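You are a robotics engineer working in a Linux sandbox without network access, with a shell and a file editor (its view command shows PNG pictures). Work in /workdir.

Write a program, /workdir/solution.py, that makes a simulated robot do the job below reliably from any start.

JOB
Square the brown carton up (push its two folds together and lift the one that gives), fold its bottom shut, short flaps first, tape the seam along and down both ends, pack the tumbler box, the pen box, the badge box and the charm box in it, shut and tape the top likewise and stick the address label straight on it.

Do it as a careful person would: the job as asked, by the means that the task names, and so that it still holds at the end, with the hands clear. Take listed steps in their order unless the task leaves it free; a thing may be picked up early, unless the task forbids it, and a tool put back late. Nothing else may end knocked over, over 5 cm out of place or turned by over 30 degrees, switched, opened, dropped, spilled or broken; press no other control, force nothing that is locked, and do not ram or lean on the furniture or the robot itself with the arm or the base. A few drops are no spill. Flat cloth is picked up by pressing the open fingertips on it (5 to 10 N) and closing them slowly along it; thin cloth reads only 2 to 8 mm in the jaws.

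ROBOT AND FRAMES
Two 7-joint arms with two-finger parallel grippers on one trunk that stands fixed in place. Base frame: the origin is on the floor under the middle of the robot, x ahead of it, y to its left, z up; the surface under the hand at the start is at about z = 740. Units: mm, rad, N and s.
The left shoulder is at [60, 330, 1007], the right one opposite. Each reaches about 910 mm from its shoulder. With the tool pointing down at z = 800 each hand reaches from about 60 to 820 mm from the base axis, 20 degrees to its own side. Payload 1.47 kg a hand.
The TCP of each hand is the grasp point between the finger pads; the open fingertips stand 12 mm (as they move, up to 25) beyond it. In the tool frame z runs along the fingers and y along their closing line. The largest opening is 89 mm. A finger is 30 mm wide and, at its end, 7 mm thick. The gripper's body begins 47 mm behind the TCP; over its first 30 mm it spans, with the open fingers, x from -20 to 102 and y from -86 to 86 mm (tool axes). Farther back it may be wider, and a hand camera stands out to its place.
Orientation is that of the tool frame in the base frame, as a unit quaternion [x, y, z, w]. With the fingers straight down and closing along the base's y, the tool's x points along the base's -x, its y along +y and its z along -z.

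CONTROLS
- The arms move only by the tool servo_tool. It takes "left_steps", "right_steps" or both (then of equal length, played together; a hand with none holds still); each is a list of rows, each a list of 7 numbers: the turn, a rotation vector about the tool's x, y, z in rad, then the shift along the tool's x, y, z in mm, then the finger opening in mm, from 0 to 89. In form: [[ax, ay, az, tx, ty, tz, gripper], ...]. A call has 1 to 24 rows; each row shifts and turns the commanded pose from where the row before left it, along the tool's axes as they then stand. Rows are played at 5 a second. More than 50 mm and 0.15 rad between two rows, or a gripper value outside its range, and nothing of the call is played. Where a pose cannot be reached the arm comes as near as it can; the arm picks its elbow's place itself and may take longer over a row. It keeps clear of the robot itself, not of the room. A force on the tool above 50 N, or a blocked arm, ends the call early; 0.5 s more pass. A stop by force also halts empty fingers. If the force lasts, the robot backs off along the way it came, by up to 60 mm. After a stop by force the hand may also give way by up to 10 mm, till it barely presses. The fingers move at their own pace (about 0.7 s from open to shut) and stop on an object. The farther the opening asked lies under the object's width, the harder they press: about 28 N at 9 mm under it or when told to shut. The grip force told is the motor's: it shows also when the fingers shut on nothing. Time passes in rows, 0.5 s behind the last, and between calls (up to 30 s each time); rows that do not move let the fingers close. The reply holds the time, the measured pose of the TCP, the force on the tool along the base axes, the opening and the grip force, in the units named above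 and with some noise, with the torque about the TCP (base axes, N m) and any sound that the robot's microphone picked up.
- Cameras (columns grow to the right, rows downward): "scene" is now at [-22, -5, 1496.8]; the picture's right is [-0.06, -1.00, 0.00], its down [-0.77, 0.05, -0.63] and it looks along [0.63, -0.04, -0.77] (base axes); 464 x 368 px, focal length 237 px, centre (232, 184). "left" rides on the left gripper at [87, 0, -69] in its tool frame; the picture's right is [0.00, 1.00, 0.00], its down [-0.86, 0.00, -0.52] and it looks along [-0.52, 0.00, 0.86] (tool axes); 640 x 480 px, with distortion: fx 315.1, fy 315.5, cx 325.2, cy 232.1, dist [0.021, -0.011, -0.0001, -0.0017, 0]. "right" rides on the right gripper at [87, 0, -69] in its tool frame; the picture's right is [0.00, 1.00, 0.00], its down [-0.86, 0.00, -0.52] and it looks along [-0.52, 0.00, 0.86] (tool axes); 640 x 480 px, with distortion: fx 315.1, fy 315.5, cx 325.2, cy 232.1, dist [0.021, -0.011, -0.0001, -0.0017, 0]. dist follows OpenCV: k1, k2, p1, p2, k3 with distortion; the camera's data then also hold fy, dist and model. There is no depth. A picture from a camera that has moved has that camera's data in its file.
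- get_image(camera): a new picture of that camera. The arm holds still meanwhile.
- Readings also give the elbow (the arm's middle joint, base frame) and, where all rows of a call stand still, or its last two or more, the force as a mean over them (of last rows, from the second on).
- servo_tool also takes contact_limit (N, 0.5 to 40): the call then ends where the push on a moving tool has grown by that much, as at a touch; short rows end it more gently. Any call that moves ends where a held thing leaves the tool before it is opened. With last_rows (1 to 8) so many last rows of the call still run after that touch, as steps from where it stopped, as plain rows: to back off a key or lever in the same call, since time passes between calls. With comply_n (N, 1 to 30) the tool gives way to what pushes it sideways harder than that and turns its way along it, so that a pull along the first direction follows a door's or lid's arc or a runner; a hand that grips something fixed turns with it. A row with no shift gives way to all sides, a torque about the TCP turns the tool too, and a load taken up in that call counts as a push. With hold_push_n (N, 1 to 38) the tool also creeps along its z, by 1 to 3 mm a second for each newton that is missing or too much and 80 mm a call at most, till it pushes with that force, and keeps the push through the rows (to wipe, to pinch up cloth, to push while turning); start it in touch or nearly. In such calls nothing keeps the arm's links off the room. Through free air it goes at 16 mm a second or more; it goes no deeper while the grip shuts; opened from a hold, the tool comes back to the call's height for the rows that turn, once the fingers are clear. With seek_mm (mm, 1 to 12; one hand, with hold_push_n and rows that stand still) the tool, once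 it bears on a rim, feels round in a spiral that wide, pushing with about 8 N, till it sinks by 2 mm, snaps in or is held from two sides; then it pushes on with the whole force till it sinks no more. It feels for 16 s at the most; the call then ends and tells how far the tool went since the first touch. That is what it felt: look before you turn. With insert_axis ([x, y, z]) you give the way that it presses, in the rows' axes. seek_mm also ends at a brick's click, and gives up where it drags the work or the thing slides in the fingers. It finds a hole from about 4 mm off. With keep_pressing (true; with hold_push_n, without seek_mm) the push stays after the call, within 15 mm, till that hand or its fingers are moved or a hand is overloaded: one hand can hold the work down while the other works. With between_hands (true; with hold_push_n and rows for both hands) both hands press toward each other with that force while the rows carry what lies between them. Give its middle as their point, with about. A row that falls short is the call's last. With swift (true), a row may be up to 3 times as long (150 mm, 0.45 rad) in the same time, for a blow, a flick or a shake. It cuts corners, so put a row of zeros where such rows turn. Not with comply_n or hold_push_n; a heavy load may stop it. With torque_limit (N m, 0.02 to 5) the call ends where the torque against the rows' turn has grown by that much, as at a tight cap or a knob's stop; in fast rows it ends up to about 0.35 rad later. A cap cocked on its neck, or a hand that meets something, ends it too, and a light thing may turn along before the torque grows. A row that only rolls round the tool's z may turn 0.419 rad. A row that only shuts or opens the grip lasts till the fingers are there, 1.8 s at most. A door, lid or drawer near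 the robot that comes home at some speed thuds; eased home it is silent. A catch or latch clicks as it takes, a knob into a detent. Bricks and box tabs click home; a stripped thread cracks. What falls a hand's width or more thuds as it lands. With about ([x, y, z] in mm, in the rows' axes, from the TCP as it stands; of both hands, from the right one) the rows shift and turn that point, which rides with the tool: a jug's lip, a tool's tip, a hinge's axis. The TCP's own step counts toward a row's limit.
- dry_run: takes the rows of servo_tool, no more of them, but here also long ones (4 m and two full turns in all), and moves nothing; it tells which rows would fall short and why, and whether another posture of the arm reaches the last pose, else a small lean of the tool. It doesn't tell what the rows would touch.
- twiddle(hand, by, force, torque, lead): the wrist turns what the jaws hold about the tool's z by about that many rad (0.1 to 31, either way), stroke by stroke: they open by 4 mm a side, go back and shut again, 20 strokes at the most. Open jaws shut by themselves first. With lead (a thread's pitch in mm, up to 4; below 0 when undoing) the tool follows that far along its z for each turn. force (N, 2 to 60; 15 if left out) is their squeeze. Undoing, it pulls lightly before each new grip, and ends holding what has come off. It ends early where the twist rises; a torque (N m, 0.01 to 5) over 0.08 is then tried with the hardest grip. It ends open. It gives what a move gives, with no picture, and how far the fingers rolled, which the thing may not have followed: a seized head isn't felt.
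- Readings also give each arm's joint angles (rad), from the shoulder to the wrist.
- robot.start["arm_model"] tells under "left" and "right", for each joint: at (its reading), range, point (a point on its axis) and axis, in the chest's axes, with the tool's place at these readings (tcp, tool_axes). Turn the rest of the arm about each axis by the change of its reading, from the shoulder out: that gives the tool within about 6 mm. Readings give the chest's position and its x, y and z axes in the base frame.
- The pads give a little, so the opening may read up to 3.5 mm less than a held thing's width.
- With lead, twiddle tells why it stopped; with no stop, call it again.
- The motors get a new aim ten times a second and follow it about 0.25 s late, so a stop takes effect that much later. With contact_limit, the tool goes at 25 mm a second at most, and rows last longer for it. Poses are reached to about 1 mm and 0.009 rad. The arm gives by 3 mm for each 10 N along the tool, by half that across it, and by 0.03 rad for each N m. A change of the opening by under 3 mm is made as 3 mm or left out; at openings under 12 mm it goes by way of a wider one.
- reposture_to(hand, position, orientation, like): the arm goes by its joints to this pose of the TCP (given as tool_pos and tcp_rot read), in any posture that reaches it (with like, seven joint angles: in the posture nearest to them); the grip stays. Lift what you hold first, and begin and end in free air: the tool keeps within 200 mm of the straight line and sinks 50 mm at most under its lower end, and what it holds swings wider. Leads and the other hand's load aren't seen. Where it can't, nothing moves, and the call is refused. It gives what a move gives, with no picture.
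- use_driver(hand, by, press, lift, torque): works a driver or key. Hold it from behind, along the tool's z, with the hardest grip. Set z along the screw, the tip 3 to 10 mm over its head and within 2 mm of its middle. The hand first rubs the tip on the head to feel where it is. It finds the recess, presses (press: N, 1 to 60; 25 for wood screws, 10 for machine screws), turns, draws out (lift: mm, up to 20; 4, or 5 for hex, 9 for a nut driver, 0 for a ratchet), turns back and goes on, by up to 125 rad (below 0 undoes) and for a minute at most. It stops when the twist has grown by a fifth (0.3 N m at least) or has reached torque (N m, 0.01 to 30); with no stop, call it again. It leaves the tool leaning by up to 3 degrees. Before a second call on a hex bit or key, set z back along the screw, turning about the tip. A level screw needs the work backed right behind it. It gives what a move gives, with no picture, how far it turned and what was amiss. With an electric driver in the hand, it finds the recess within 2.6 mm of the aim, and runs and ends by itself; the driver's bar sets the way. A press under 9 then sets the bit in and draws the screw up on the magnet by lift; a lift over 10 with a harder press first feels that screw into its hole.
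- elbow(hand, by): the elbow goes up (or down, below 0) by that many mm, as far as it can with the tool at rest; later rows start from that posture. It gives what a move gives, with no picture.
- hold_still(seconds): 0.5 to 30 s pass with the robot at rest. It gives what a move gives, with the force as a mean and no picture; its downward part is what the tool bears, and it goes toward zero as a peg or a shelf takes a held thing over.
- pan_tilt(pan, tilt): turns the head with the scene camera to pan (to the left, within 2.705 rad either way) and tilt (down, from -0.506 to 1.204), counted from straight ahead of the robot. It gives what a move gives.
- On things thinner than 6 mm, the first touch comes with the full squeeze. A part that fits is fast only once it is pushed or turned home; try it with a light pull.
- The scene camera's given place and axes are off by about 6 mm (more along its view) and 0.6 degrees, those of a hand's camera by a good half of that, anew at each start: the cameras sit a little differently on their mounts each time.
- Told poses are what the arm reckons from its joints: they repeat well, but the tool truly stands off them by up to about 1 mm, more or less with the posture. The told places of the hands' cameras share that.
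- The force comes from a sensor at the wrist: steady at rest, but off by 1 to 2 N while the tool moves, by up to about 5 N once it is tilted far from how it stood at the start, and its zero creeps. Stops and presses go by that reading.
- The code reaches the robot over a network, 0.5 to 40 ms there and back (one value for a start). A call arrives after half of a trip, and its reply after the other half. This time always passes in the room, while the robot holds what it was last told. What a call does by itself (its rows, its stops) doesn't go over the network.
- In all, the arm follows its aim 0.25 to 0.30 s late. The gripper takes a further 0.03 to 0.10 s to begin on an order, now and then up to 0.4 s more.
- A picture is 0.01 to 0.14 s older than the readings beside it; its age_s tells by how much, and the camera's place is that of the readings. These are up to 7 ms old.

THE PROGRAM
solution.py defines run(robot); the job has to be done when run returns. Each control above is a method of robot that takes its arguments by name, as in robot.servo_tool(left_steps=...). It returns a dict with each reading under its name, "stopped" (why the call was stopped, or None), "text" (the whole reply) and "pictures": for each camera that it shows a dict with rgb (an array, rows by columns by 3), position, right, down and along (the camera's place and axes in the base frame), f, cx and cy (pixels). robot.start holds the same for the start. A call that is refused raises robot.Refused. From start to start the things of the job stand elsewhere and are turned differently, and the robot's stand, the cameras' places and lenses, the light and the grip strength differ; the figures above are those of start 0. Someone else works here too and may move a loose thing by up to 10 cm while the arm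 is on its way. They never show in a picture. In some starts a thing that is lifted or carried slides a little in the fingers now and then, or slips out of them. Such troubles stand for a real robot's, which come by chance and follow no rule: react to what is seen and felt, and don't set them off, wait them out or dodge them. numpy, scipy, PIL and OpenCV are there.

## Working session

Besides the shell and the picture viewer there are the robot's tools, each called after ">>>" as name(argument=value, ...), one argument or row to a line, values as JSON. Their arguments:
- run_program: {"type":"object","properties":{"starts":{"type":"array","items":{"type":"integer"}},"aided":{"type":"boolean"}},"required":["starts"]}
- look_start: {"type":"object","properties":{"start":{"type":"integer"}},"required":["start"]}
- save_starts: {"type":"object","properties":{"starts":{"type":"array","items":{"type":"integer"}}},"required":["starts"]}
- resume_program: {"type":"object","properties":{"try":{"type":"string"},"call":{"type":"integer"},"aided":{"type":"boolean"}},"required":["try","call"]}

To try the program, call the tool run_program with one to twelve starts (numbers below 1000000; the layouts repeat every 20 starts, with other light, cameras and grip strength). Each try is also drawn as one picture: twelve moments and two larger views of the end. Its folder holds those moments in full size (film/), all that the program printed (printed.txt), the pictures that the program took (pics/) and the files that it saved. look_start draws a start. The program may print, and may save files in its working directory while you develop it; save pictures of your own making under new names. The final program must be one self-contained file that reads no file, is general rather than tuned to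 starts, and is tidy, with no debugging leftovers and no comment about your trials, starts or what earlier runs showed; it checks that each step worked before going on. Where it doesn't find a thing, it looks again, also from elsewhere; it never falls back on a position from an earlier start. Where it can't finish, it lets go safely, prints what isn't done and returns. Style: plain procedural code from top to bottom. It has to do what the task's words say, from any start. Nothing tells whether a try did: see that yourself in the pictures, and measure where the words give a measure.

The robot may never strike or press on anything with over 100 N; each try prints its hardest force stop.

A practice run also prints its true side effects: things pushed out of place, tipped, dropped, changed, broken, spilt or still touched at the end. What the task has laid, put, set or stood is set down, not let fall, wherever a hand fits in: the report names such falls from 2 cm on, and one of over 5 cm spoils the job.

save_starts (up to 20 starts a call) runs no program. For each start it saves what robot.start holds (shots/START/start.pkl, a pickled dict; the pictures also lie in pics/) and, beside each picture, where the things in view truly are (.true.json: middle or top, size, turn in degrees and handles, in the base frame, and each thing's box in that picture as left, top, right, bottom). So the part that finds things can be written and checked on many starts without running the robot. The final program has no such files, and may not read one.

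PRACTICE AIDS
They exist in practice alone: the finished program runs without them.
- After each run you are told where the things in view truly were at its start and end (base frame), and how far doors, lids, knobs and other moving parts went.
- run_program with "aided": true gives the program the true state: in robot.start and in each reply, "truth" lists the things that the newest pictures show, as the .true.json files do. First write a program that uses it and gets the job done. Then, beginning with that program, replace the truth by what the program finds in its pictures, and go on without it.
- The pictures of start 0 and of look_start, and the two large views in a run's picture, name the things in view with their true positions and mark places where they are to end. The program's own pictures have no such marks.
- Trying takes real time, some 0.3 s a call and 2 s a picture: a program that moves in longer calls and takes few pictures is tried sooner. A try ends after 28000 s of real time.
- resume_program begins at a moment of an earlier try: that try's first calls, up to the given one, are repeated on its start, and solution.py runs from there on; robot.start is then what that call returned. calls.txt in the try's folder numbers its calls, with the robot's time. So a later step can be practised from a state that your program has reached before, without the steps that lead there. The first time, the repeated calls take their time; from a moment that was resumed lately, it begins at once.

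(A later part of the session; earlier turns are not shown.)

```bash
cd /workdir/runs/032_start0; ls | tr '\n' ' '; wc log.txt; grep -n "==\|STOP\|RAISED\|POSTURE\|SPOT\|->" log.txt | cut -c1-230 | head -170
```

```text
at0028_survey.pkl at0030_choose_work_place.pkl at0094_square_up.pkl at0163_stand_carton.pkl at0253_fold_flaps.pkl at0407_tape_seam.pkl at0457_flip_carton.pkl at0524_pack.pkl at0576_pack.pkl at0638_pack.pkl at0678_pack.pkl at0679_pack_boxes.pkl at0763_fold_flaps.pkl calls.txt film film.png log.txt pics printed.txt solution.py v01.json v01.png v02.json v02.png v03.json v03.png v04.json v04.png v05.json v05.png v06.json v06.png v07.json v07.png v08.json v08.png v09.json v09.png v10.json v10.png v11.json v11.png v12.json v12.png v13.json v13.png v14.json v14.png v15.json v15.png v16.json v16.png v17.json v17.png v18.json v18.png v19.json v19.png v20.json v20.png v21.json v21.png v22.json v22.png v23.json v23.png v24.json v24.png v25.json v25.png v26.json v26.png v27.json v27.png v28.json v28.png v29.json v29.png v30.json v30.png v31.json v31.png v32.json v32.png   541  6501 35576 log.txt
1:0 == survey
4:8 SPOT v01 carton [ 440.9 -237.1] 89.8 form 0 clear 
5:8 SPOT v01 gun [ 466.5 -577.2] 11.0 form 0 clear true [474.0, -591.0, 769.0] 10.0
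6:8 SPOT v01 label block [647.3  76.8] 3.7 form 0 UNCLEAR 
7:8 SPOT v01 tumbler box [535.7 241.7] 31.5 form 0 clear true [538.0, 242.0, 768.0] -148.0
8:8 SPOT v01 pen box [385.7  88.2] 102.7 form 1 clear true [388.0, 87.0, 752.0] -77.0
9:8 SPOT v01 badge box [611.6 -72.8] 26.0 form 0 clear true [618.0, -77.0, 755.0] 21.0
10:8 SPOT v01 charm box [509.2  10.5] 121.1 form 0 UNCLEAR true [511.0, 8.0, 752.0] 122.0
12:13 SPOT v02 gun [ 473.6 -592.3] 10.5 form 0 clear true [474.0, -591.0, 769.0] 10.0
14:17 SPOT v03 carton [ 436.3 -249.5] 90.4 form 0 clear 
16:20 SPOT v04 label block [651.7  74.3] 180.0 form 0 clear true [650.0, 75.0, 785.0] -90.0
19:26 SPOT v05 tumbler box [539.5 239.1] 32.4 form 0 clear true [538.0, 242.0, 768.0] -148.0
20:26 SPOT v05 pen box [391.6  87.2] 103.5 form 0 clear true [388.0, 87.0, 752.0] -77.0
21:26 SPOT v05 badge box [617.5 -73.3] 20.3 form 0 clear true [618.0, -77.0, 755.0] 21.0
22:26 SPOT v05 charm box [513.    9.8] 123.1 form 0 clear true [511.0, 8.0, 752.0] 122.0
23:28 == choose_work_place
24:30 == square_up
27:36 SPOT v06 carton [ 435.8 -249.2] 90.4 form 0 clear 
28:36 == raise_fold
34:58    -> raise_fold True
44:91 SPOT v07 carton [ 435.1 -366.4] 89.5 form 2 clear true [ 439.  -342.5  828. ] 90.0 kbf=0 ktf=0 kw=96 lbf=-0 ltf=-0 lw=84 rbf=0 rtf=0 rw=84
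45:94 == stand_carton
46:94 == turn_carton
48:100 POSTURE left [-2.2  1.7  2.4  2.6 -1.   1.8 -0.6] [ 0.4  0.8  0.4  2.1 -0.6 -0.9 -0.8] 
50:105 POSTURE right [ 0.5 -0.9 -0.3  2.4 -0.4  1.2  0.4] [ 1.1 -1.4 -1.7  1.9 -0.2  1.4 -2.5] 
54:120 turn_carton<stand_carton l [518 -80 887] F[ 0.4  1.9 -0.5] w45 r [ 525 -381  888] F[-0.1 -2.8 -0.1] w45  STOP stopped in row 9 (right hand): the force on the tool changed by as much as was asked; the commanded pose now l
57:122 == turn_carton
63:134 turn_carton<stand_carton l [ 426 -101  891] F[-1.7  1.8  0.3] w45 r [ 575 -364  895] F[ 1.4 -2.7 -0.7] w45  STOP stopped in row 10 (left hand): the force on the tool changed by as much as was asked; the commanded pose now l
68:145 POSTURE left [ 0.4  0.3  0.3  2.6 -0.4 -0.6  0.1] [ 0.5 -1.3 -0.7  2.7 -0.8  1.3 -0.9] 
70:151 SPOT v08 carton [ 499.7 -231.2] 118.4 form 0 clear true [ 503.  -231.5  876. ] 118.0 kbf=0 kw=89 fbf=0 ftf=0 lbf=0 lw=91 rbf=-0 rw=91
71:151 == true_up_camera
73:154 SPOT v09 carton [ 504.3 -235.3] 118.2 form 0 clear true [ 503.  -231.5  876. ] 118.0 kbf=0 kw=89 fbf=0 ftf=0 lbf=0 lw=91 rbf=-0 rtf=0 rw=91
75:162 SPOT v10 carton [ 501.6 -227.5] 118.4 form 0 clear true [ 503.  -231.5  876. ] 118.0 kbf=0 ktf=1 kw=89 fbf=0 lbf=0 ltf=-0 lw=91 rbf=-0 rw=91
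76:163 == fold_flaps 928.5
77:163 == fold_short_flaps 928.5
80:169 POSTURE left [ 0.5 -1.3 -0.7  2.7 -0.8  1.3 -0.9] [ 0.9 -0.1  0.   2.4  1.2  0.1 -1.3] 
82:177 POSTURE right [ 0.5  0.1  0.1  1.2 -0.4  1.9  1.8] [-0.2  0.8 -0.3  1.   0.7  2.1 -2.4] 
88:199 == fold_long_flaps 928.5
103:251 SPOT v11 carton [ 505.6 -232.1] 117.8 form 0 clear true [ 505.5 -234.5  876. ] 118.0 kbf=50 kw=90 fbf=50 ftf=1 lbf=87 ltf=-0 lw=90 rbf=87 rw=90
104:253 == tape_seam 928.5
106:256 == bridge_flaps 928.5
109:262 POSTURE left [ 0.3 -1.2 -0.6  2.7 -0.6  1.2 -1.1] [ 0.7  0.2  0.2  1.8  0.1  0.7 -0.3] 
111:267 == bear_down left 17
116:270    -> bear_down -2.4
117:270 == take_gun
119:273 SPOT v12 gun [ 478.1 -594. ] 10.3 form 0 clear 
121:276 SPOT v13 gun [ 477.6 -593.9] 10.5 form 0 clear true [474.0, -591.0, 769.0] 10.0
126:283 == run_tape 928.5
169:330 == hold_beside_seam 928.5
170:332 back_off<hold_beside_seam l [ 466 -159  972] F[-0.1 -0.5  0. ] w76  STOP stopped in row 3 (left hand): the held thing left the tool; the commanded pose is now the measured one
174:336 == bear_down left 22
179:340    -> bear_down -0.8
208:377 == put_gun_back
211:384 == set_down right 56
213:389 set_down<put_gun_back r [ 436 -618  773] F[-0.6 -0.3 -2.9] w22  STOP stopped in row 11 (right hand): the force on the tool changed by as much as was asked; the commanded pose now 
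215:390    -> set_down 0.5
222:402 SPOT v14 carton [ 508.9 -237. ] 119.0 form 0 UNCLEAR true [ 508.5 -238.5  876. ] 119.0 kbf=90 kw=90 fbf=90 ftf=1 lbf=90 ltf=-0 lw=90 rbf=90 rw=90
224:403 SPOT v15 carton [ 508.9 -237.2] 118.4 form 0 UNCLEAR true [ 508.5 -238.5  876. ] 119.0 kbf=90 kw=90 fbf=90 ftf=1 lbf=90 ltf=-0 lw=90 rbf=90 rw=90
226:406 SPOT v16 carton [ 508.2 -236.8] 119.0 form 0 clear true [ 508.5 -238.5  876. ] 119.0 kbf=90 ktf=1 kw=90 fbf=90 ftf=1 lbf=90 lw=90 rbf=90 rw=90
227:407 == flip_carton
228:407 == turn_carton
230:415 POSTURE left [-2.7  1.3  2.5  2.7 -0.7  1.3 -0.9] [0.2 0.2 0.6 2.2 2.6 0.2 0.3] 
235:444 turn_carton<flip_carton l [ 425 -100  833] F[-2.4  1.7  1.5] w36 r [ 575 -365  835] F[ 2.2 -2.6 -0.9] w45  STOP stopped in row 8 (left hand): the force on the tool changed by as much as was asked; the commanded pose now li
240:455 SPOT v17 carton [ 502.3 -228.2] 119.3 form 0 clear true [ 501.5 -231.   792. ] 120.0 kbf=90 ktf=1 kw=90 ftf=0 lbf=90 ltf=-0 lw=90 rtf=0 rw=90
241:457 == pack_boxes
242:457 == pack tumbler box 15 -4 747
243:457 == move_aside tumbler box
244:457 == carry tumbler box left (0, 0, 0) 810
245:457 == seize left tumbler box (0, 0, 0)
247:461 SPOT v18 tumbler box [536.2 240.4] 32.8 form 0 clear true [538.0, 242.0, 768.0] -148.0
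253:469    -> seize True
255:471 == set_down left 65.0
257:477 set_down<carry l [304 180 788] F[-0.4 -0.1 -1.9] w55  STOP stopped in row 10 (left hand): the force on the tool changed by as much as was asked; the commanded pose now l
259:478    -> set_down 2.0
262:481    -> carry True
264:485 SPOT v19 tumbler box [305.4 183.1] 90.3 form 0 clear true [304.0, 183.0, 768.0] -90.0
265:485 == carry tumbler box right (180, 0, 0) 960
266:485 == seize right tumbler box (180, 0, 0)
269:490 SPOT v20 tumbler box [303.9 182.4] 90.3 form 0 clear true [304.0, 183.0, 768.0] -90.0
275:499    -> seize True
277:503 == set_down right 65.0
279:514 set_down<carry r [ 491 -217  794] F[ 0.   0.  -2.2] w55  STOP stopped in row 10 (right hand): the force on the tool changed by as much as was asked; the commanded pose now 
281:515    -> set_down 1.7
284:520    -> carry True
285:520 == inside tumbler box
287:522    -> inside True
288:524 == push_to_near_wall
297:540 == pack pen box -32 14 747
298:540 == carry pen box right (180, 0, -35) 960
299:540 == seize right pen box (180, 0, -35)
301:543 SPOT v22 pen box [389.5  82.8] 103.1 form 0 UNCLEAR true [388.0, 87.0, 752.0] -77.0
307:551    -> seize True
309:555 == set_down right 41.0
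311:566 set_down<carry r [ 514 -218  775] F[ 0.4 -0.2 -0.4] w31  STOP stopped in row 10 (right hand): the force on the tool changed by as much as was asked; the commanded pose now 
313:567    -> set_down -0.0
316:572    -> carry True
317:572 == inside pen box
319:574    -> inside True
320:576 == pack badge box 82 14 747
321:576 == move_aside badge box
322:576 == carry badge box left (0, 0, 0) 810
323:576 == seize left badge box (0, 0, 0)
326:582 SPOT v24 badge box [620.2 -76.1] 20.4 form 0 clear true [618.0, -77.0, 755.0] 21.0
332:590    -> seize True
334:594 == set_down left 65.0
336:600 set_down<carry l [394 120 765] F[-0.8  0.2  0.6] w55  STOP stopped in row 11 (left hand): the force on the tool changed by as much as was asked; the commanded pose now l
338:600    -> set_down -0.1
341:603    -> carry True
343:605 SPOT v25 badge box [393.6 119.4] 0.7 form 0 clear true [392.0, 120.0, 755.0] 1.0
344:605 == carry badge box right (0, 15, 0) 960
345:605 == seize right badge box (0, 15, 0)
348:614 SPOT v26 badge box [395.7 119.9] 0.0 form 0 clear true [392.0, 120.0, 755.0] 1.0
354:622    -> seize True
356:625 == set_down right 65.0
357:630 set_down<carry r [ 478 -155  883] F[ 0.2 -0.1 -0.8] w55  STOP stopped in row 4 (right hand): the force on the tool changed by as much as was asked; the commanded pose now l
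359:631    -> set_down 107.7
362:634    -> carry True
363:634 == inside badge box
365:637    -> inside True
366:638 == pack charm box 72 14 777.0
367:638 == carry charm box right (0, 15, 0) 960
368:638 == seize right charm box (0, 15, 0)
370:643 SPOT v28 charm box [509.6  10.6] -58.1 form 0 clear true [511.0, 8.0, 752.0] 122.0
376:651    -> seize True
379:658 POSTURE right [ 0.2  0.6  0.8  1.6 -0.7  1.3 -0.9] [ 0.4 -0.  -0.1  2.   0.3  1.2  1.2] 
380:658 == set_down right 57.0
382:669 set_down<carry r [ 482 -165  806] F[ 0.1 -0.4  0.3] w47  STOP stopped in row 12 (right hand): the force on the tool changed by as much as was asked; the commanded pose now 
384:670    -> set_down -0.7
387:674    -> carry True
388:674 == inside charm box
390:677    -> inside True
391:679 == fold_flaps 845.5
392:679 == fold_short_flaps 845.5
394:684 POSTURE left [ 0.5 -1.3 -0.7  2.7 -0.7  1.3 -0.9] [ 0.8  0.1  0.2  2.3  2.   0.1 -2.1] 
401:710 == fold_long_flaps 845.5
416:762 SPOT v30 carton [ 507.1 -225.3] 118.9 form 0 clear true [ 506. -227.  792.] 119.0 kbf=90 ktf=49 kw=90 ftf=50 lbf=90 ltf=87 lw=90 rtf=87 rw=90
417:763 == tape_seam 845.5
419:767 POSTURE right [ 2.2  0.9 -2.4  2.2  0.8  1.3 -0.6] [ 1.4  0.7 -2.5  2.5  0.8  1.3 -2.5] 
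420:767 == bridge_flaps 845.5
423:775 == bear_down left 17
428:778    -> bear_down -3.5
429:778 == take_gun
431:782 SPOT v31 gun [ 482.9 -596.2] 10.1 form 0 clear 
433:788 POSTURE right [ 1.2  1.  -2.1  2.3  1.1  1.3 -0.8] [ 0.6 -0.7 -1.6  2.5 -0.5  0.5 -0.8] 
434:788 SPOT v32 gun [ 482.4 -596.2] 9.7 form 0 clear true [478.0, -593.0, 769.0] 9.0
439:795 == run_tape 845.5
485:846 == hold_beside_seam 845.5
487:stopped in row 3 (left hand): the  STOP stopped in row 3 (left hand): the held thing left the tool; the commanded pose is now the measured one
491:851 == bear_down left 22
496:854    -> bear_down -1.9
528:894 == put_gun_back
529:894 RAISED put_gun_back RuntimeError('the right arm finds no posture for its next move')
530:894 RAISED tape_seam RuntimeError('the right arm finds no posture for its next move')
531:894 == let_go
535:903 == set_down right 34.1
536:910 set_down<let_go r [ 589 -379  939] F[-0.6 -0.4 -3.6] w22  STOP stopped in row 5 (right hand): the force on the tool changed by as much as was asked; the commanded pose now l
538:911    -> set_down 178.6
541:914 RAISED let_go RuntimeError('the right arm finds no posture for its next move')
```

```bash
cd /workdir/runs/032_start0; sed -n '126,222p;352,362p;439,541p' log.txt | cut -c1-200
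```

```text
283 == run_tape 928.5
286 run_tape<tape_seam r [ 454 -569 1020] F[-0.5 -0.6 -4. ] w22  
292 travel<run_tape r [ 586 -388 1163] F[-0.6 -0.4 -4.3] w22  
294 run_tape<tape_seam r [ 552 -326 1140] F[-0.7 -0.6 -4.7] w22  
294 run_tape<tape_seam r [ 554 -326 1139] F[-0.7 -0.7 -4.2] w22  
295 run_tape<tape_seam r [ 554 -326 1137] F[-0.7 -0.7 -4.3] w22  
296 run_tape<tape_seam r [ 553 -326 1136] F[-0.6 -0.5 -4.4] w22  
297 run_tape<tape_seam r [ 553 -326 1134] F[-0.8 -0.4 -4.5] w22  
297 run_tape<tape_seam r [ 553 -326 1133] F[-0.7 -0.7 -4.6] w22  
298 run_tape<tape_seam r [ 553 -326 1132] F[-0.5 -0.6 -4.4] w22  
299 run_tape<tape_seam r [ 553 -326 1130] F[-0.5 -0.5 -4.3] w22  
300 run_tape<tape_seam r [ 553 -326 1128] F[-0.8 -0.4 -4.3] w22  
300 run_tape<tape_seam r [ 553 -325 1127] F[-0.7 -0.5 -4.3] w22  
301 run_tape<tape_seam r [ 553 -326 1127] F[-0.5 -0.3 -0.5] w22  
304 run_tape<tape_seam r [ 578 -372 1061] F[-0.7 -0.5 -4.1] w22 : rip, snap 
305 roll<run_tape r [ 567 -357 1063] F[ 3.5 -6.9 -3.6] w23  
306 roll<run_tape r [ 567 -355 1072] F[ 2.7 -7.  -4.9] w23 : rip 
307 roll<run_tape r [ 566 -354 1072] F[ 3.4 -7.3 -4.5] w23  
308 roll<run_tape r [ 565 -352 1087] F[ 2.6 -7.1 -5. ] w24 : rip 
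309 roll<run_tape r [ 565 -351 1087] F[ 3.3 -7.3 -5.1] w24  
310 roll<run_tape r [ 563 -350 1101] F[ 3.2 -7.4 -5.3] w24 : rip 
311 roll<run_tape r [ 562 -346 1121] F[ 1.  -4.1  1.2] w24 : rip 
312 roll<run_tape r [ 561 -345 1121] F[ 1.8 -4.9  0.8] w24  
313 roll<run_tape r [ 561 -345 1121] F[ 1.8 -4.8  0.9] w24  
314 roll<run_tape r [ 561 -345 1121] F[ 1.7 -4.9  0.9] w24  
315 roll<run_tape r [ 567 -354 1122] F[ 0.8 -2.7 -0.3] w23  
315 roll<run_tape r [ 565 -351 1122] F[ 1.6 -4.8  2.5] w23  
316 roll<run_tape r [ 566 -353 1121] F[ 1.1 -3.8  2.7] w23  
317 roll<run_tape r [ 569 -357 1119] F[ 1.1 -3.2  0.5] w22  
318 roll<run_tape r [ 569 -358 1118] F[ 1.4 -4.3  0.3] w22  
318 roll<run_tape r [ 568 -359 1114] F[ 1.8 -5.2 -1.6] w22 : rip 
319 roll<run_tape r [ 568 -358 1113] F[ 1.9 -5.3 -1.9] w22  
321 roll<run_tape r [ 561 -344 1115] F[ 3.5 -7.8 -0.7] w25  
321 roll<run_tape r [ 561 -344 1115] F[ 3.5 -7.9 -0.6] w25  
322 roll<run_tape r [ 561 -344 1115] F[ 3.5 -7.9 -0.6] w25  
323 roll<run_tape r [ 561 -344 1115] F[ 3.4 -7.9 -0.6] w25  
324 roll<run_tape r [ 551 -327 1118] F[ 3.9 -8.4  2.1] w28 : rip 
325 roll<run_tape r [ 551 -326 1118] F[ 3.7 -8.2  2.3] w28  
326 roll<run_tape r [ 551 -326 1118] F[ 3.7 -8.1  2.4] w28  
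326 roll<run_tape r [ 551 -326 1118] F[ 3.6 -8.1  2.4] w28  
328 roll<run_tape r [ 542 -308 1119] F[ 4.8 -8.5  3.5] w32  
329 roll<run_tape r [ 530 -285 1124] F[ 0.5 -2.1 11.1] w33  
330 roll<run_tape r [ 520 -266 1126] F[ 0.5 -1.6 11.6] w22 : rip 
330 == hold_beside_seam 928.5
332 back_off<hold_beside_seam l [ 466 -159  972] F[-0.1 -0.5  0. ] w76  STOP stopped in row 3 (left hand): the held thing left the tool; the commanded pose is now the measured one
333 back_off<hold_beside_seam l [ 466 -158  974] F[-0.1 -0.7  0. ] w76  
334 back_off<hold_beside_seam l [ 466 -158  974] F[-0.2 -0.7  0.1] w76  
336 hold_beside_seam<run_tape l [ 533 -115  981] F[-0.3 -0.4  0.2] w0  
336 == bear_down left 22
337 bear_down<hold_beside_seam l [ 533 -116  955] F[-0.2 -0.3  0.4] w0  
338 bear_down<hold_beside_seam l [ 533 -116  955] F[-0.6  1.6  8.7] w0  
339 bear_down<hold_beside_seam l [ 533 -115  954] F[-3.2  5.1 19.3] w0  
340 bear_down<hold_beside_seam l [ 533 -115  954] F[-3.7  5.6 21.1] w0  
340    -> bear_down -0.8
341 roll<run_tape r [ 511 -246 1127] F[ 0.1 -2.   9.5] w22 : rip 
343 roll<run_tape r [ 488 -202 1126] F[-0.3 -1.8  7.9] w22 : rip 
346 roll<run_tape r [ 466 -160 1122] F[-0.2 -1.8  7.3] w22 : rip 
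348 roll<run_tape r [ 444 -118 1114] F[-0.5 -1.3  5.5] w22 : rip 
350 roll<run_tape r [ 423  -78 1102] F[ 0.  -1.5  5.2] w22 : rip 
352 roll<run_tape r [ 403  -40 1087] F[-0.3 -1.5  5.5] w22 : rip 
353 roll<run_tape r [ 395  -24 1083] F[-1.4  0.9 -3.5] w22  
354 roll<run_tape r [ 395  -24 1077] F[-1.9  1.5 -4.2] w22  
355 roll<run_tape r [ 395  -24 1071] F[-2.1  1.9 -3.9] w22  
356 roll<run_tape r [ 395  -24 1071] F[-2.2  1.8 -3.8] w22  
357 roll<run_tape r [ 396  -28 1076] F[-2.8  3.6 -4.5] w22 : rip 
358 roll<run_tape r [ 396  -28 1076] F[-2.8  3.5 -4.7] w22  
358 roll<run_tape r [ 396  -28 1076] F[-2.8  3.5 -4.6] w22  
359 roll<run_tape r [ 396  -28 1076] F[-2.8  3.5 -4.6] w22  
360 roll<run_tape r [ 399  -32 1081] F[-4.   5.3 -5.2] w23  
361 roll<run_tape r [ 399  -32 1082] F[-3.9  5.  -4.7] w23  
361 roll<run_tape r [ 400  -32 1082] F[-3.7  4.9 -4.7] w23  
362 roll<run_tape r [ 400  -33 1082] F[-3.7  4.9 -4.7] w23  
364 roll<run_tape r [ 397  -28 1086] F[-0.9 -0.6 -4.5] w22  
365 roll<run_tape r [ 400  -32 1089] F[-2.2  1.8 -0.5] w22 : rip 
366 roll<run_tape r [ 401  -34 1091] F[-3.7  3.9  2.2] w22  
366 roll<run_tape r [ 401  -34 1091] F[-3.7  3.9  2.2] w22  
368 roll<run_tape r [ 398  -28 1085] F[-5.   8.9 15.4] w22  
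369 roll<run_tape r [ 394  -20 1077] F[-8.5 14.6 27.2] w23  
370 roll<run_tape r [ 388   -9 1066] F[-12.   20.2  33.2] w25  
371 roll<run_tape r [ 384    1 1054] F[-9.1 19.9 32.4] w27  
372 back_off<run_tape r [ 386   -5 1027] F[-0.9 -0.3 -4.6] w22  
377 back_off<run_tape r [ 586 -387 1197] F[-0.8 -0.5 -4.5] w22 : snap 
377 == put_gun_back
382 travel<put_gun_back r [ 453 -566 1021] F[-0.4 -0.3 -4.3] w22  
384 put_gun_back<tape_seam r [ 436 -618  812] F[-0.5 -0.3 -4.4] w22  
384 == set_down right 56
386 set_down<put_gun_back r [ 436 -618  784] F[-0.3 -0.2 -4.1] w22  
389 set_down<put_gun_back r [ 436 -618  773] F[-0.6 -0.3 -2.9] w22  STOP stopped in row 11 (right hand): the force on the tool changed by as much as was asked; the commanded pose now 
390 set_jaws<set_down r [ 436 -618  773] F[-0.5 -0.2 -0.1] w56  
390    -> set_down 0.5
392 back_off<put_gun_back r [ 382 -628  869] F[-0.6 -0.3 -0.4] w56  
393 back_off<put_gun_back r [ 383 -628  869] F[-0.4 -0.3 -0.1] w56  
395 back_off<tape_seam l [ 535 -117 1054] F[ 0.1 -0.3  0. ] w0  
396 back_off<tape_seam l [ 535 -117 1054] F[ 0.1 -0.4 -0.1] w0  
399 travel<park l [ 330  460 1018] F[-0.8 -0.6 -0.1] w0  
402 travel<look r [ 460 -242 1140] F[-0.3 -0.1  0.1] w89  
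402 SPOT v14 carton [ 508.9 -237. ] 119.0 form 0 UNCLEAR true [ 508.5 -238.5  876. ] 119.0 kbf=90 kw=90 fbf=90 ftf=1 lbf=90 ltf=-0 lw=90 rbf=90 rw=90
620 seize<carry r [406 120 788] F[ 0.3 -0.1 -0.8] w55  
622 seize<carry r [428 119 874] F[ 0.1  0.1 -1. ] w55  
622    -> seize True
625 travel<carry r [ 476 -156  989] F[-0.1  0.1 -1. ] w55  
625 == set_down right 65.0
630 set_down<carry r [ 478 -155  883] F[ 0.2 -0.1 -0.8] w55  STOP stopped in row 4 (right hand): the force on the tool changed by as much as was asked; the commanded pose now l
631 set_jaws<set_down r [ 477 -155  883] F[-0.1 -0.3 -0.1] w65 : thud 
631    -> set_down 107.7
634 back_off<carry r [ 477 -154 1028] F[ 0.  -0.1 -0.3] w65  
634 back_off<carry r [ 477 -154 1028] F[ 0.  -0.1 -0.4] w65  
634    -> carry True
795 == run_tape 845.5
798 run_tape<tape_seam r [ 454 -567 1022] F[-0.4 -0.3 -4.1] w22  
803 travel<run_tape r [ 592 -379 1081] F[-0.7 -0.1 -4.4] w22  
806 run_tape<tape_seam r [ 559 -317 1058] F[-0.7 -0.7 -4.1] w22  
807 run_tape<tape_seam r [ 558 -317 1057] F[-0.7 -0.6 -4.1] w22  
808 run_tape<tape_seam r [ 558 -317 1056] F[-0.7 -0.4 -4.1] w22  
808 run_tape<tape_seam r [ 558 -317 1054] F[-0.7 -0.4 -4.2] w22  
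809 run_tape<tape_seam r [ 558 -318 1053] F[-0.6 -0.3 -4.2] w22  
810 run_tape<tape_seam r [ 558 -317 1051] F[-0.6 -0.4 -4.4] w22  
810 run_tape<tape_seam r [ 558 -317 1050] F[-0.6 -0.5 -4.3] w22  
811 run_tape<tape_seam r [ 558 -317 1048] F[-0.7 -0.5 -4.1] w22  
812 run_tape<tape_seam r [ 558 -318 1047] F[-0.6 -0.4 -4.3] w22  
813 run_tape<tape_seam r [ 558 -317 1045] F[-0.6 -0.5 -4.1] w22  
814 run_tape<tape_seam r [ 558 -317 1044] F[-0.6 -0.6 -4.3] w22  
815 run_tape<tape_seam r [ 558 -316 1043] F[-0.6 -0.6 -1.7] w22  
818 run_tape<tape_seam r [ 582 -364  977] F[-0.7 -0.4 -4.4] w22  
819 roll<run_tape r [ 573 -348  978] F[ 2.9 -6.2 -4.3] w22 : rip 
820 roll<run_tape r [ 572 -345  978] F[ 3.4 -6.6 -4.3] w23  
821 roll<run_tape r [ 571 -344  978] F[ 3.6 -6.8 -3.7] w23  
822 roll<run_tape r [ 570 -343  988] F[ 2.9 -7.  -4.7] w23 : snap, rip 
822 roll<run_tape r [ 569 -342  988] F[ 3.1 -7.3 -4.3] w24  
824 roll<run_tape r [ 568 -340 1003] F[ 2.9 -7.5 -4.7] w24 : rip 
825 roll<run_tape r [ 567 -340 1018] F[ 3.3 -7.5 -4.9] w24 : rip 
826 roll<run_tape r [ 567 -335 1036] F[ 1.4 -4.8  1.9] w24 : rip 
826 roll<run_tape r [ 567 -336 1036] F[ 1.4 -4.9  2. ] w24  
827 roll<run_tape r [ 567 -336 1036] F[ 1.5 -4.8  2.1] w24  
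828 roll<run_tape r [ 567 -336 1036] F[ 1.5 -4.8  2.1] w24  
829 roll<run_tape r [ 572 -344 1037] F[ 0.6 -2.6  1.2] w23  
830 roll<run_tape r [ 571 -342 1036] F[ 1.2 -4.3  3.3] w23  
831 roll<run_tape r [ 571 -341 1037] F[ 1.2 -5.5  6.3] w23  
831 roll<run_tape r [ 572 -344 1036] F[ 1.1 -3.7  4.4] w23  
832 roll<run_tape r [ 573 -347 1033] F[ 1.  -3.6 -1.3] w23  
833 roll<run_tape r [ 574 -348 1031] F[ 1.8 -4.4 -1.7] w23 : rip 
834 roll<run_tape r [ 573 -349 1027] F[ 1.9 -5.  -3.4] w23  
834 roll<run_tape r [ 573 -349 1025] F[ 1.7 -4.8 -4.2] w23  
836 roll<run_tape r [ 565 -335 1029] F[ 4.2 -7.6 -2.7] w25  
837 roll<run_tape r [ 565 -335 1029] F[ 4.3 -7.6 -2.7] w25  
837 roll<run_tape r [ 565 -335 1029] F[ 4.1 -7.8 -2.6] w25  
838 roll<run_tape r [ 565 -335 1029] F[ 4.2 -7.6 -2.6] w25  
839 roll<run_tape r [ 556 -318 1031] F[ 4.6 -8.5 -0.3] w28 : rip 
840 roll<run_tape r [ 555 -318 1031] F[ 4.2 -8.3  0. ] w28  
841 roll<run_tape r [ 555 -318 1031] F[ 4.3 -8.4  0. ] w28  
842 roll<run_tape r [ 555 -318 1031] F[ 4.3 -8.5  0. ] w28  
843 roll<run_tape r [ 546 -300 1036] F[ 4.3 -8.3  4. ] w31  
844 roll<run_tape r [ 536 -276 1040] F[ 0.2 -2.8 15. ] w34  
846 roll<run_tape r [ 525 -256 1040] F[ 0.1 -1.9 11.6] w33 : rip 
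846 == hold_beside_seam 845.5
847 back_off<hold_beside_seam l [ 466 -151  888] F[-0.7 -0.5 -0.4] w76 : rip
stopped in row 3 (left hand): the  STOP stopped in row 3 (left hand): the held thing left the tool; the commanded pose is now the measured one
848 back_off<hold_beside_seam l [ 467 -151  888] F[-0.4 -0.8 -0.3] w76  
849 back_off<hold_beside_seam l [ 467 -151  888] F[-0.5 -0.8 -0.4] w76  
851 hold_beside_seam<run_tape l [ 532 -107  897] F[ 0.  -0.9 -0.1] w0  
851 == bear_down left 22
852 bear_down<hold_beside_seam l [ 532 -108  872] F[-0.6 -0.5  0. ] w0  
853 bear_down<hold_beside_seam l [ 533 -107  870] F[-2.8  3.   9.7] w0  
854 bear_down<hold_beside_seam l [ 533 -107  870] F[-5.2  6.  18.6] w0  
854 bear_down<hold_beside_seam l [ 533 -107  870] F[-6.   7.2 21.7] w0  
854    -> bear_down -1.9
856 roll<run_tape r [ 514 -237 1044] F[ 0.9 -3.1 20.3] w22 : rip 
858 roll<run_tape r [ 490 -196 1044] F[ 0.6 -2.4 11.9] w22 : rip, rip 
860 roll<run_tape r [ 466 -155 1040] F[ 0.1 -2.   8.2] w22 : rip 
862 roll<run_tape r [ 444 -114 1032] F[ 0.2 -1.7  5.2] w22 : rip 
864 roll<run_tape r [ 422  -75 1020] F[-0.5 -1.2  5. ] w22 : rip 
868 roll<run_tape r [ 401  -38 1006] F[-0.3 -1.7  5.4] w22 : rip 
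869 roll<run_tape r [ 391  -20 1004] F[-2.3  1.7 -0.3] w22  
870 roll<run_tape r [ 391  -19 1003] F[-3.2  3.4  6.3] w22  
871 roll<run_tape r [ 391  -19 1003] F[-2.2  1.5  0.9] w22  
871 roll<run_tape r [ 391  -19 1000] F[-2.5  2.2 -2.5] w22 : rip 
872 roll<run_tape r [391 -20 997] F[-2.4  2.  -3.7] w22  
873 roll<run_tape r [393 -21 994] F[-2.5  2.5 -4. ] w22  
874 roll<run_tape r [394 -24 996] F[-3.4  4.3 -4.1] w22  
874 roll<run_tape r [395 -25 995] F[-3.9  5.1 -3.9] w22  
875 roll<run_tape r [396 -27 994] F[-3.7  5.3 -3.8] w23  
876 roll<run_tape r [396 -28 993] F[-3.5  5.9 -3.9] w23  
877 roll<run_tape r [394 -24 999] F[-1.9  1.4 -4.6] w23  
878 roll<run_tape r [ 395  -27 1000] F[-3.8  4.6 -4.1] w23  
878 roll<run_tape r [ 396  -28 1000] F[-4.   5.3 -3.8] w23  
879 roll<run_tape r [ 398  -29 1000] F[-4.5  5.5 -3.5] w23  
881 roll<run_tape r [398 -31 985] F[-3.9  5.3 -3.5] w24 : rip 
882 roll<run_tape r [398 -31 985] F[-3.6  5.  -4. ] w24  
882 roll<run_tape r [398 -31 985] F[-3.7  5.1 -4.1] w24  
883 roll<run_tape r [398 -31 985] F[-3.7  5.1 -4.2] w24  
885 roll<run_tape r [396 -27 976] F[-8.4 10.8 11.4] w24 : snap, rip, snap 
886 roll<run_tape r [393 -18 968] F[-9.5 17.7 25.4] w22  
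887 roll<run_tape r [393 -24 946] F[-1.1  1.2 -4.2] w22  
888 roll<run_tape r [394 -26 946] F[-4.   5.4 -2.1] w22  
888 roll<run_tape r [394 -26 947] F[-5.4  6.5 -1.2] w22  
890 back_off<run_tape r [382  -3 940] F[-0.6 -0.9 -4.5] w22  
894 back_off<run_tape r [ 589 -380 1105] F[-0.7 -0.1 -4.3] w22  
894 == put_gun_back
894 RAISED put_gun_back RuntimeError('the right arm finds no posture for its next move')
894 RAISED tape_seam RuntimeError('the right arm finds no posture for its next move')
894 == let_go
898 back_off<let_go l [ 533 -108 1019] F[-0.4 -0.8 -0.4] w0  
898 back_off<let_go l [ 533 -108 1019] F[-0.4 -0.8 -0.4] w0  
903 travel<park l [ 330  459 1020] F[-0.8 -0.7 -0.3] w0  
903 == set_down right 34.1
910 set_down<let_go r [ 589 -379  939] F[-0.6 -0.4 -3.6] w22  STOP stopped in row 5 (right hand): the force on the tool changed by as much as was asked; the commanded pose now l
911 set_jaws<set_down r [ 588 -380  939] F[ 0.3 -1.6  0.4] w34  
911    -> set_down 178.6
913 back_off<let_go r [ 588 -380 1020] F[-0.2 -1.  -0.8] w34  
914 back_off<let_go r [ 588 -380 1020] F[ 0.1 -1.3  0.1] w34  
914 RAISED let_go RuntimeError('the right arm finds no posture for its next move')
```

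View /workdir/runs/032_start0/film.png

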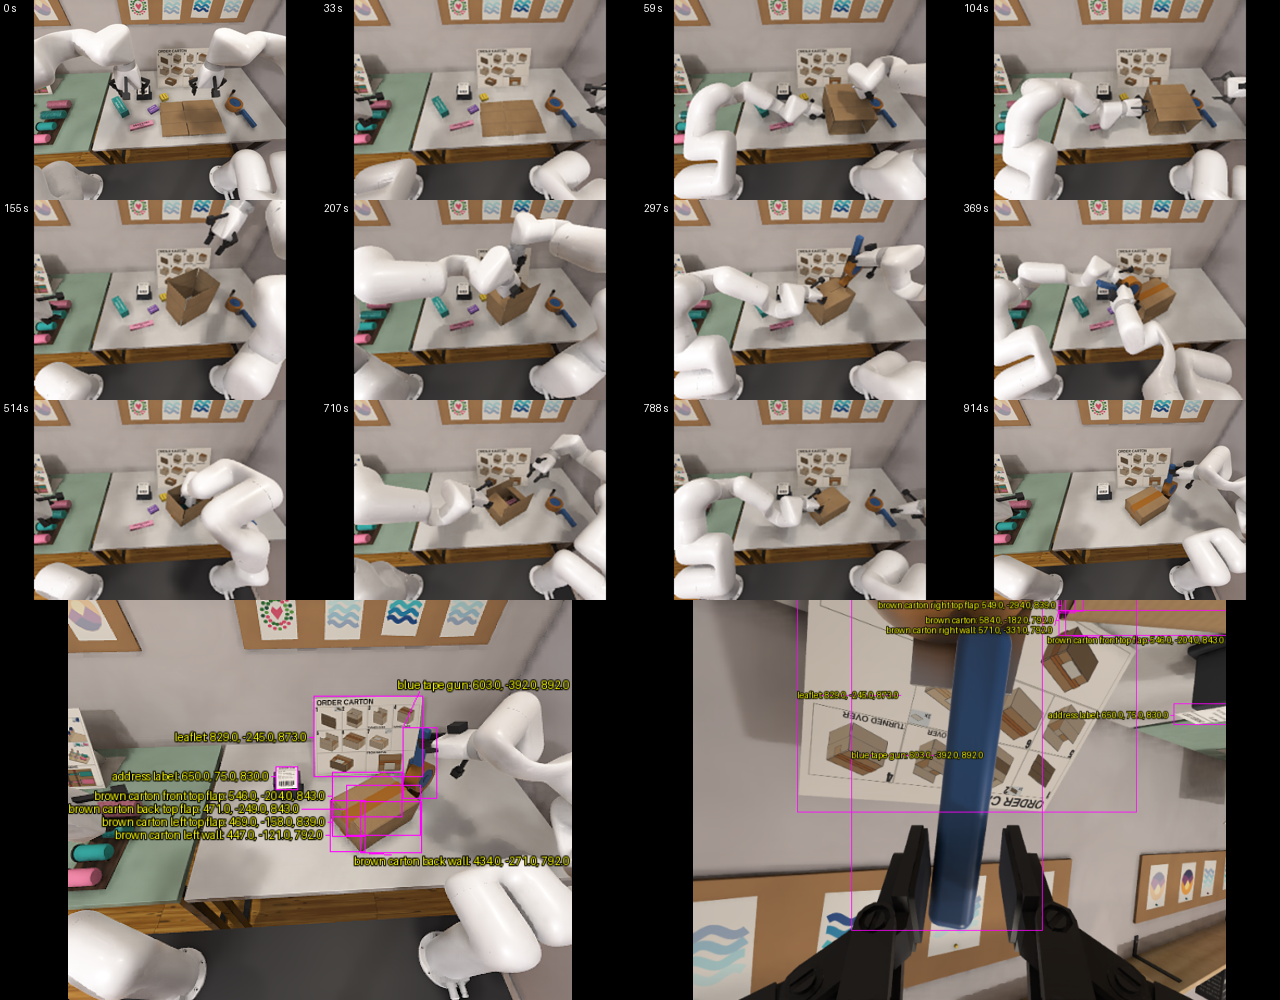

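```bash
cd /workdir/runs/032_start0; ls film; cat ../../dev/mont.py; python3 ../../dev/mont.py /workdir/tmp/m.png 2 1 0 v14.png v16.png v17.png v29.png
```

```text
00_0s.png
01_33s.png
02_59s.png
03_104s.png
04_155s.png
05_207s.png
06_297s.png
07_369s.png
08_514s.png
09_710s.png
10_788s.png
11_914s.png
import sys,cv2,numpy as np,os
# usage: mont.py out cols scale flip files...
out,cols,sc,flip=sys.argv[1],int(sys.argv[2]),float(sys.argv[3]),int(sys.argv[4])
ims=[]
for f in sys.argv[5:]:
    a=cv2.imread(f)
    if flip and a.shape[1]==640: a=a[::-1,::-1].copy()
    a=cv2.resize(a,(int(640*sc),int(480*sc)),interpolation=cv2.INTER_CUBIC if sc>1 else cv2.INTER_AREA)
    cv2.putText(a,os.path.basename(f)[:-4],(4,16),0,0.5,(0,255,255),1)
    ims.append(a)
while len(ims)%cols: ims.append(np.zeros_like(ims[0]))
cv2.imwrite(out,np.vstack([np.hstack(ims[i:i+cols]) for i in range(0,len(ims),cols)]))
```

View /workdir/tmp/m.png

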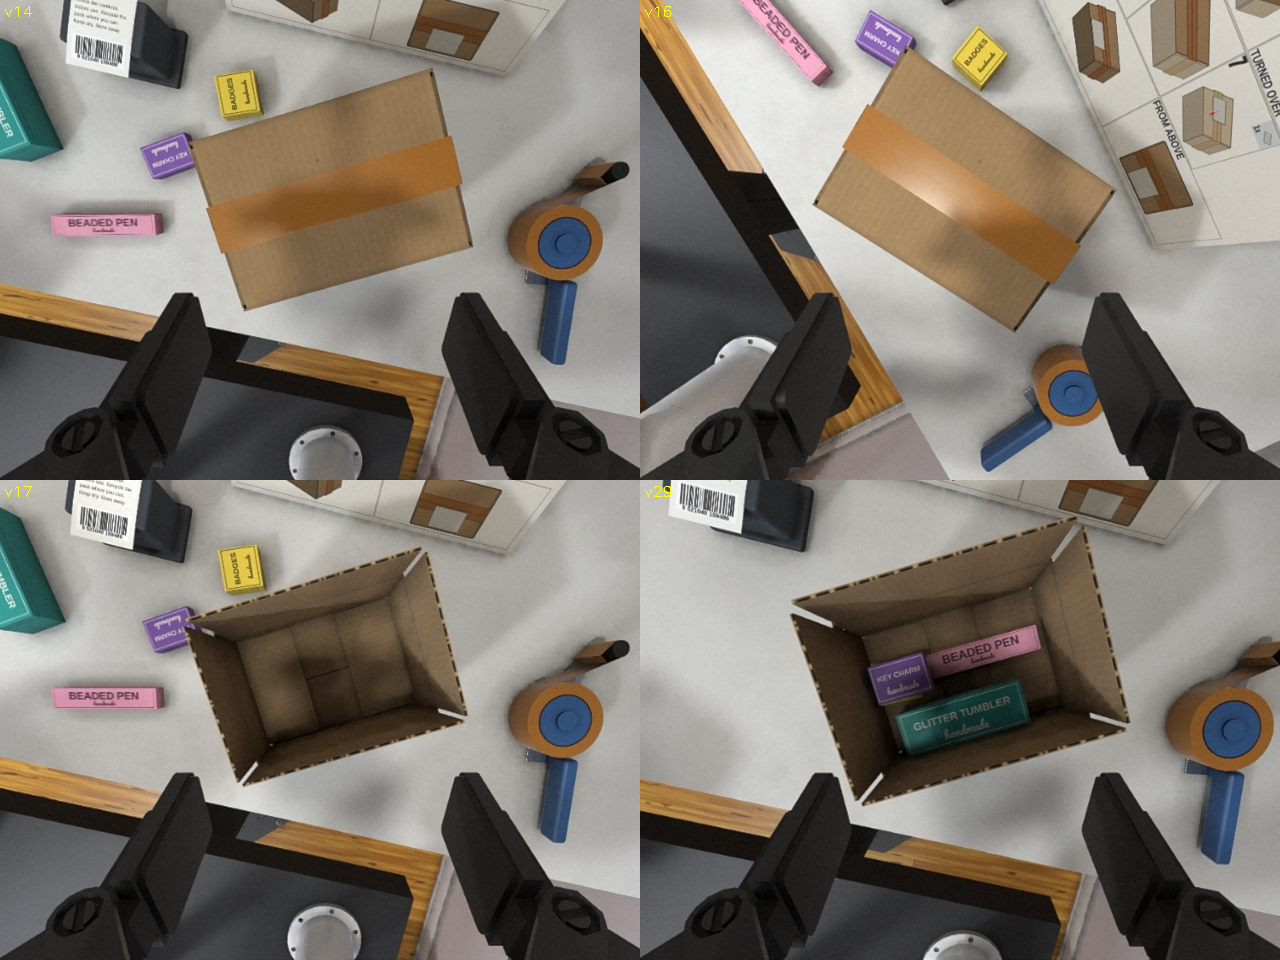

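```bash
cd /workdir/runs/032_start3; awk '/== run_tape/{p=1} p' log.txt | cut -c1-170 | head -70; grep -n "STOP" log.txt | grep -v "as much as was asked" | cut -c1-220; cd ../032_start7; echo; grep -n "STOP" log.txt | grep -v "as much as was asked" | cut -c1-220;  tail -42 log.txt | cut -c1-170
```

```text
370 == run_tape 928.5
373 run_tape<tape_seam r [ 453 -567 1020] F[ 0.  -0.2 -4. ] w22  
378 travel<run_tape r [ 577 -374 1162] F[-0.4 -0.5 -4.6] w22  
380 run_tape<tape_seam r [ 539 -315 1139] F[ 0.  -0.7 -4.2] w22  
381 run_tape<tape_seam r [ 539 -314 1137] F[ 0.  -0.6 -4.2] w22  
382 run_tape<tape_seam r [ 539 -314 1136] F[-0.2 -0.5 -4.1] w22  
382 run_tape<tape_seam r [ 539 -315 1135] F[-0.2 -0.6 -3.9] w22  
383 run_tape<tape_seam r [ 539 -315 1133] F[ 0.  -0.5 -3.8] w22  
384 run_tape<tape_seam r [ 539 -314 1131] F[-0.1 -0.7 -4.1] w22  
385 run_tape<tape_seam r [ 539 -314 1130] F[-0.3 -0.6 -3.9] w22  
386 run_tape<tape_seam r [ 539 -315 1130] F[-0.3 -0.7 -0.6] w22  
388 run_tape<tape_seam r [ 567 -359 1064] F[-0.2 -0.4 -4.1] w22  
390 roll<run_tape r [ 556 -344 1066] F[ 3.3 -5.7 -3.7] w24  
390 roll<run_tape r [ 553 -341 1066] F[ 3.8 -5.9 -3.8] w24  
391 roll<run_tape r [ 552 -338 1066] F[ 4.  -5.9 -3.9] w25  
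392 roll<run_tape r [ 550 -336 1066] F[ 4.  -6.1 -3.6] w25  
393 roll<run_tape r [ 549 -334 1075] F[ 3.2 -5.7 -4.8] w26  
394 roll<run_tape r [ 549 -334 1075] F[ 3.3 -5.7 -4.8] w26  
394 roll<run_tape r [ 549 -334 1075] F[ 3.4 -5.7 -4.8] w26  
395 roll<run_tape r [ 549 -334 1075] F[ 3.4 -5.6 -4.8] w26  
396 roll<run_tape r [ 548 -333 1090] F[ 3.4 -5.7 -4.8] w26  
397 roll<run_tape r [ 548 -333 1090] F[ 3.3 -5.7 -4.9] w26  
398 roll<run_tape r [ 548 -333 1090] F[ 3.4 -5.7 -4.9] w26  
399 roll<run_tape r [ 548 -333 1090] F[ 3.4 -5.8 -4.8] w26  
400 roll<run_tape r [ 548 -333 1104] F[ 3.1 -5.6 -4.9] w26  
400 roll<run_tape r [ 548 -333 1105] F[ 3.  -5.6 -5. ] w26  
401 roll<run_tape r [ 548 -333 1105] F[ 3.  -5.6 -5. ] w26  
402 roll<run_tape r [ 548 -333 1105] F[ 3.  -5.6 -5. ] w26  
403 roll<run_tape r [ 548 -331 1121] F[ 1.7 -3.5 -2.5] w26  
404 roll<run_tape r [ 548 -330 1121] F[ 1.7 -3.5 -2.4] w26  
405 roll<run_tape r [ 548 -330 1121] F[ 1.5 -3.4 -2.3] w26  
406 roll<run_tape r [ 548 -330 1122] F[ 1.5 -3.4 -2.2] w26  
406 RAISED run_tape RuntimeError('no tape came off the gun')
406 RAISED tape_seam RuntimeError('no tape came off the gun')
406 == let_go
407 back_off<let_go r [ 547 -329 1178] F[-0.2 -0.3 -4.2] w22  
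408 back_off<let_go r [ 548 -329 1178] F[-0.2 -0.3 -4.3] w22  
408 == put_gun_back
413 travel<put_gun_back r [ 452 -567 1021] F[-0.3 -0.2 -3.9] w22  
416 put_gun_back<let_go r [ 634 -666  814] F[-1.   0.3 -1. ] w22  
416 == set_down right 56
418 set_down<put_gun_back r [ 633 -666  786] F[-0.7  0.2 -0.7] w22  
421 set_down<put_gun_back r [ 632 -666  773] F[-0.7 -0.1 -1.3] w22  STOP stopped in row 12 (right hand): the force on the tool changed by as much as was asked; the comman
422 set_jaws<set_down r [ 633 -667  773] F[-0.3  0.1  0. ] w56  
422    -> set_down 0.6
424 back_off<put_gun_back r [ 579 -661  868] F[-0.3 -0.1  0. ] w56  
425 back_off<put_gun_back r [ 579 -661  868] F[-0.2  0.   0.1] w56  
428 back_off<let_go l [ 439 -157 1017] F[-1.4  2.8 -1.4] w76  
428 back_off<let_go l [ 439 -157 1017] F[-1.5  2.7 -1.3] w76  
433 change_posture<change_posture l [ 330  460 1020] F[-0.5  0.7 -1.1] w76  
433 POSTURE left [ 0.7  0.2 -0.   2.  -1.8 -0.3  1.6] [ 0.5 -1.3 -0.7  2.7 -0.8  1.3 -0.9] 
436 back_off<let_go r [ 581 -662 1021] F[ 0.  -0.1  0.3] w56  
437 back_off<let_go r [ 581 -662 1021] F[-0.1 -0.1  0.3] w56  
439 travel<park r [ 334 -581 1023] F[-0.3  0.   0. ] w56  
144:305 back_off<fold_long_flaps r [ 518 -231  998] F[ 3.2 -6.5 -5. ] w87  STOP stopped in row 9 (left hand): the force on the tool passed its limit at 50 N (the readings are from after the 
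167:358 travel<look r [ 639 -622 1020] F[-0.3 -0.1  0.3] w89  STOP the right arm fell short

167:328 back_off<hold_beside_seam l [ 465 -157  974] F[0.8 2.2 1.7] w76  STOP stopped in row 3 (left hand): the held thing left the tool; the commanded pose is now the measured one
454:815 back_off<hold_beside_seam l [ 462 -155  890] F[0.9 2.5 1.8] w76  STOP stopped in row 3 (left hand): the held thing left the tool; the commanded pose is now the measured one
487:855 roll<run_tape r [377  -6 978] F[-4.2 -4.  -6.3] w22  STOP stopped in row 4 (right hand): the force on the tool passed its limit at 51 N (the readings are from after the
815 back_off<hold_beside_seam l [ 462 -155  890] F[0.9 2.5 1.8] w76  STOP stopped in row 3 (left hand): the held thing left the tool; the commanded pose is now the measur
815 back_off<hold_beside_seam l [ 460 -155  890] F[1.  2.4 1.7] w76  
816 back_off<hold_beside_seam l [ 460 -155  890] F[0.6 2.2 1.9] w76  
819 hold_beside_seam<run_tape l [ 526 -110  896] F[1.9 1.6 1.7] w0  
819 == bear_down left 22
820 bear_down<hold_beside_seam l [ 526 -110  872] F[1.8 1.2 2. ] w0  
821 bear_down<hold_beside_seam l [ 526 -110  870] F[0.2 3.9 9.6] w0  
822 bear_down<hold_beside_seam l [ 526 -110  870] F[-2.7  7.9 18.8] w0  
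822 bear_down<hold_beside_seam l [ 526 -110  870] F[-3.4  9.  22.1] w0  
822    -> bear_down -2.1
824 roll<run_tape r [ 509 -240 1043] F[-2.1 -4.9  8.9] w22 : rip 
826 roll<run_tape r [ 485 -197 1043] F[-2.7 -4.6  6.6] w22 : rip, rip 
828 roll<run_tape r [ 460 -156 1038] F[-2.7 -4.4  4.9] w22 : rip 
831 roll<run_tape r [ 438 -116 1030] F[-3.  -4.7  5.4] w22 : rip 
833 roll<run_tape r [ 415  -77 1018] F[-3.2 -4.9  4.4] w22 : rip 
836 roll<run_tape r [ 393  -39 1003] F[-3.6 -4.6  4.2] w22 : rip 
837 roll<run_tape r [ 384  -22 1001] F[-4.7 -1.6 -3.5] w22  
838 roll<run_tape r [383 -23 994] F[-5.4 -1.4 -5.4] w22  
840 roll<run_tape r [384 -23 988] F[-4.6 -1.7 -5.5] w22  
840 roll<run_tape r [384 -23 988] F[-4.9 -1.7 -5.6] w22  
842 roll<run_tape r [386 -27 992] F[-6.1  1.1 -5.5] w22 : rip 
842 roll<run_tape r [386 -27 992] F[-6.4  0.8 -5.2] w22  
843 roll<run_tape r [386 -27 992] F[-6.6  0.8 -5.3] w22  
844 roll<run_tape r [386 -27 992] F[-6.3  0.9 -5.2] w22  
845 roll<run_tape r [389 -31 998] F[-6.7  1.5 -5.8] w23  
846 roll<run_tape r [389 -31 998] F[-6.5  1.6 -6.4] w23  
846 roll<run_tape r [389 -31 998] F[-6.5  1.7 -6.2] w23  
847 roll<run_tape r [389 -31 998] F[-6.4  1.9 -6.3] w23  
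848 roll<run_tape r [ 387  -28 1004] F[-3.9 -3.4 -5.2] w22  
849 roll<run_tape r [ 388  -30 1006] F[-5.7  0.3 -1.4] w22 : rip 
850 roll<run_tape r [ 389  -31 1007] F[-7.7  3.4  1.8] w22  
851 roll<run_tape r [ 387  -26 1001] F[-10.4   9.7  19.5] w22  
853 roll<run_tape r [383 -16 991] F[-13.8  16.   32.6] w23  
855 roll<run_tape r [377  -6 978] F[-4.2 -4.  -6.3] w22  STOP stopped in row 4 (right hand): the force on the tool passed its limit at 51 N (the readings are from after t
855 RAISED run_tape RuntimeError('a move was stopped: stopped in row 4 (right hand): the force on the tool passed its limit at 51 N (the readings are from after the stop)
855 RAISED tape_seam RuntimeError('a move was stopped: stopped in row 4 (right hand): the force on the tool passed its limit at 51 N (the readings are from after the stop
855 == let_go
856 back_off<let_go r [ 376   -6 1038] F[-4.1 -3.7 -5.8] w22  
857 back_off<let_go r [ 377   -6 1038] F[-3.8 -4.1 -5.4] w22  
857 == put_gun_back
857 RAISED put_gun_back RuntimeError('the right arm finds no posture for its next move')
857 RAISED let_go RuntimeError('the right arm finds no posture for its next move')
```

```bash
cd /workdir/dev; ls; grep -l "hold_push\|insert_axis" *.py; grep -n "hold_push\|insert_axis" *.py | cut -c1-220; ls ../runs | tr '\n' ' '; for r in ../runs/0*; do n=$(cat $r/log.txt $r/printed.txt 2>/dev/null | grep -c "rip\b"); [ $n -gt 0 ] && echo $r $n; done
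```

```text
base0.py
chk.sh
cs.py
e1.py
e10.py
e11.py
e12.py
e13.py
e14.py
e15.py
e16.py
e17.py
e18.py
e19.py
e2.py
e20.py
e21.py
e22.py
e23.py
e24.py
e3.py
e4.py
e5.py
e6.py
e7.py
e8.py
e9.py
geo.py
k1.py
k2.py
k3.py
k4.py
k5.py
k6.py
k7.py
k8.py
k9.py
kin.py
kin2.py
lay.py
lib.py
maps.py
mont.py
off.py
t.py
v1.py
v2.py
w1.py
w2.py
w3.py
w4.py
w5.py
world.py
002_start1 003_start0 004_start0 005_start0 006_start0 007_start0 008_start0 009_start0 010_start0 011_start0 012_start0 013_start0 014_start0 015_start0 016_start0 017_start0 018_start0 019_start0 020_start0 021_start0 022_start0 022_start20 022_start40 022_start60 023_start0 024_start0 025_start0 026_start0 027_start0 028_start0 029_start0 030_start0 031_start0 031_start12 031_start18 031_start2 031_start3 031_start6 032_start0 032_start3 032_start7 ../runs/013_start0 1
../runs/019_start0 4
../runs/020_start0 7
../runs/021_start0 8
../runs/032_start0 34
../runs/032_start7 29
```

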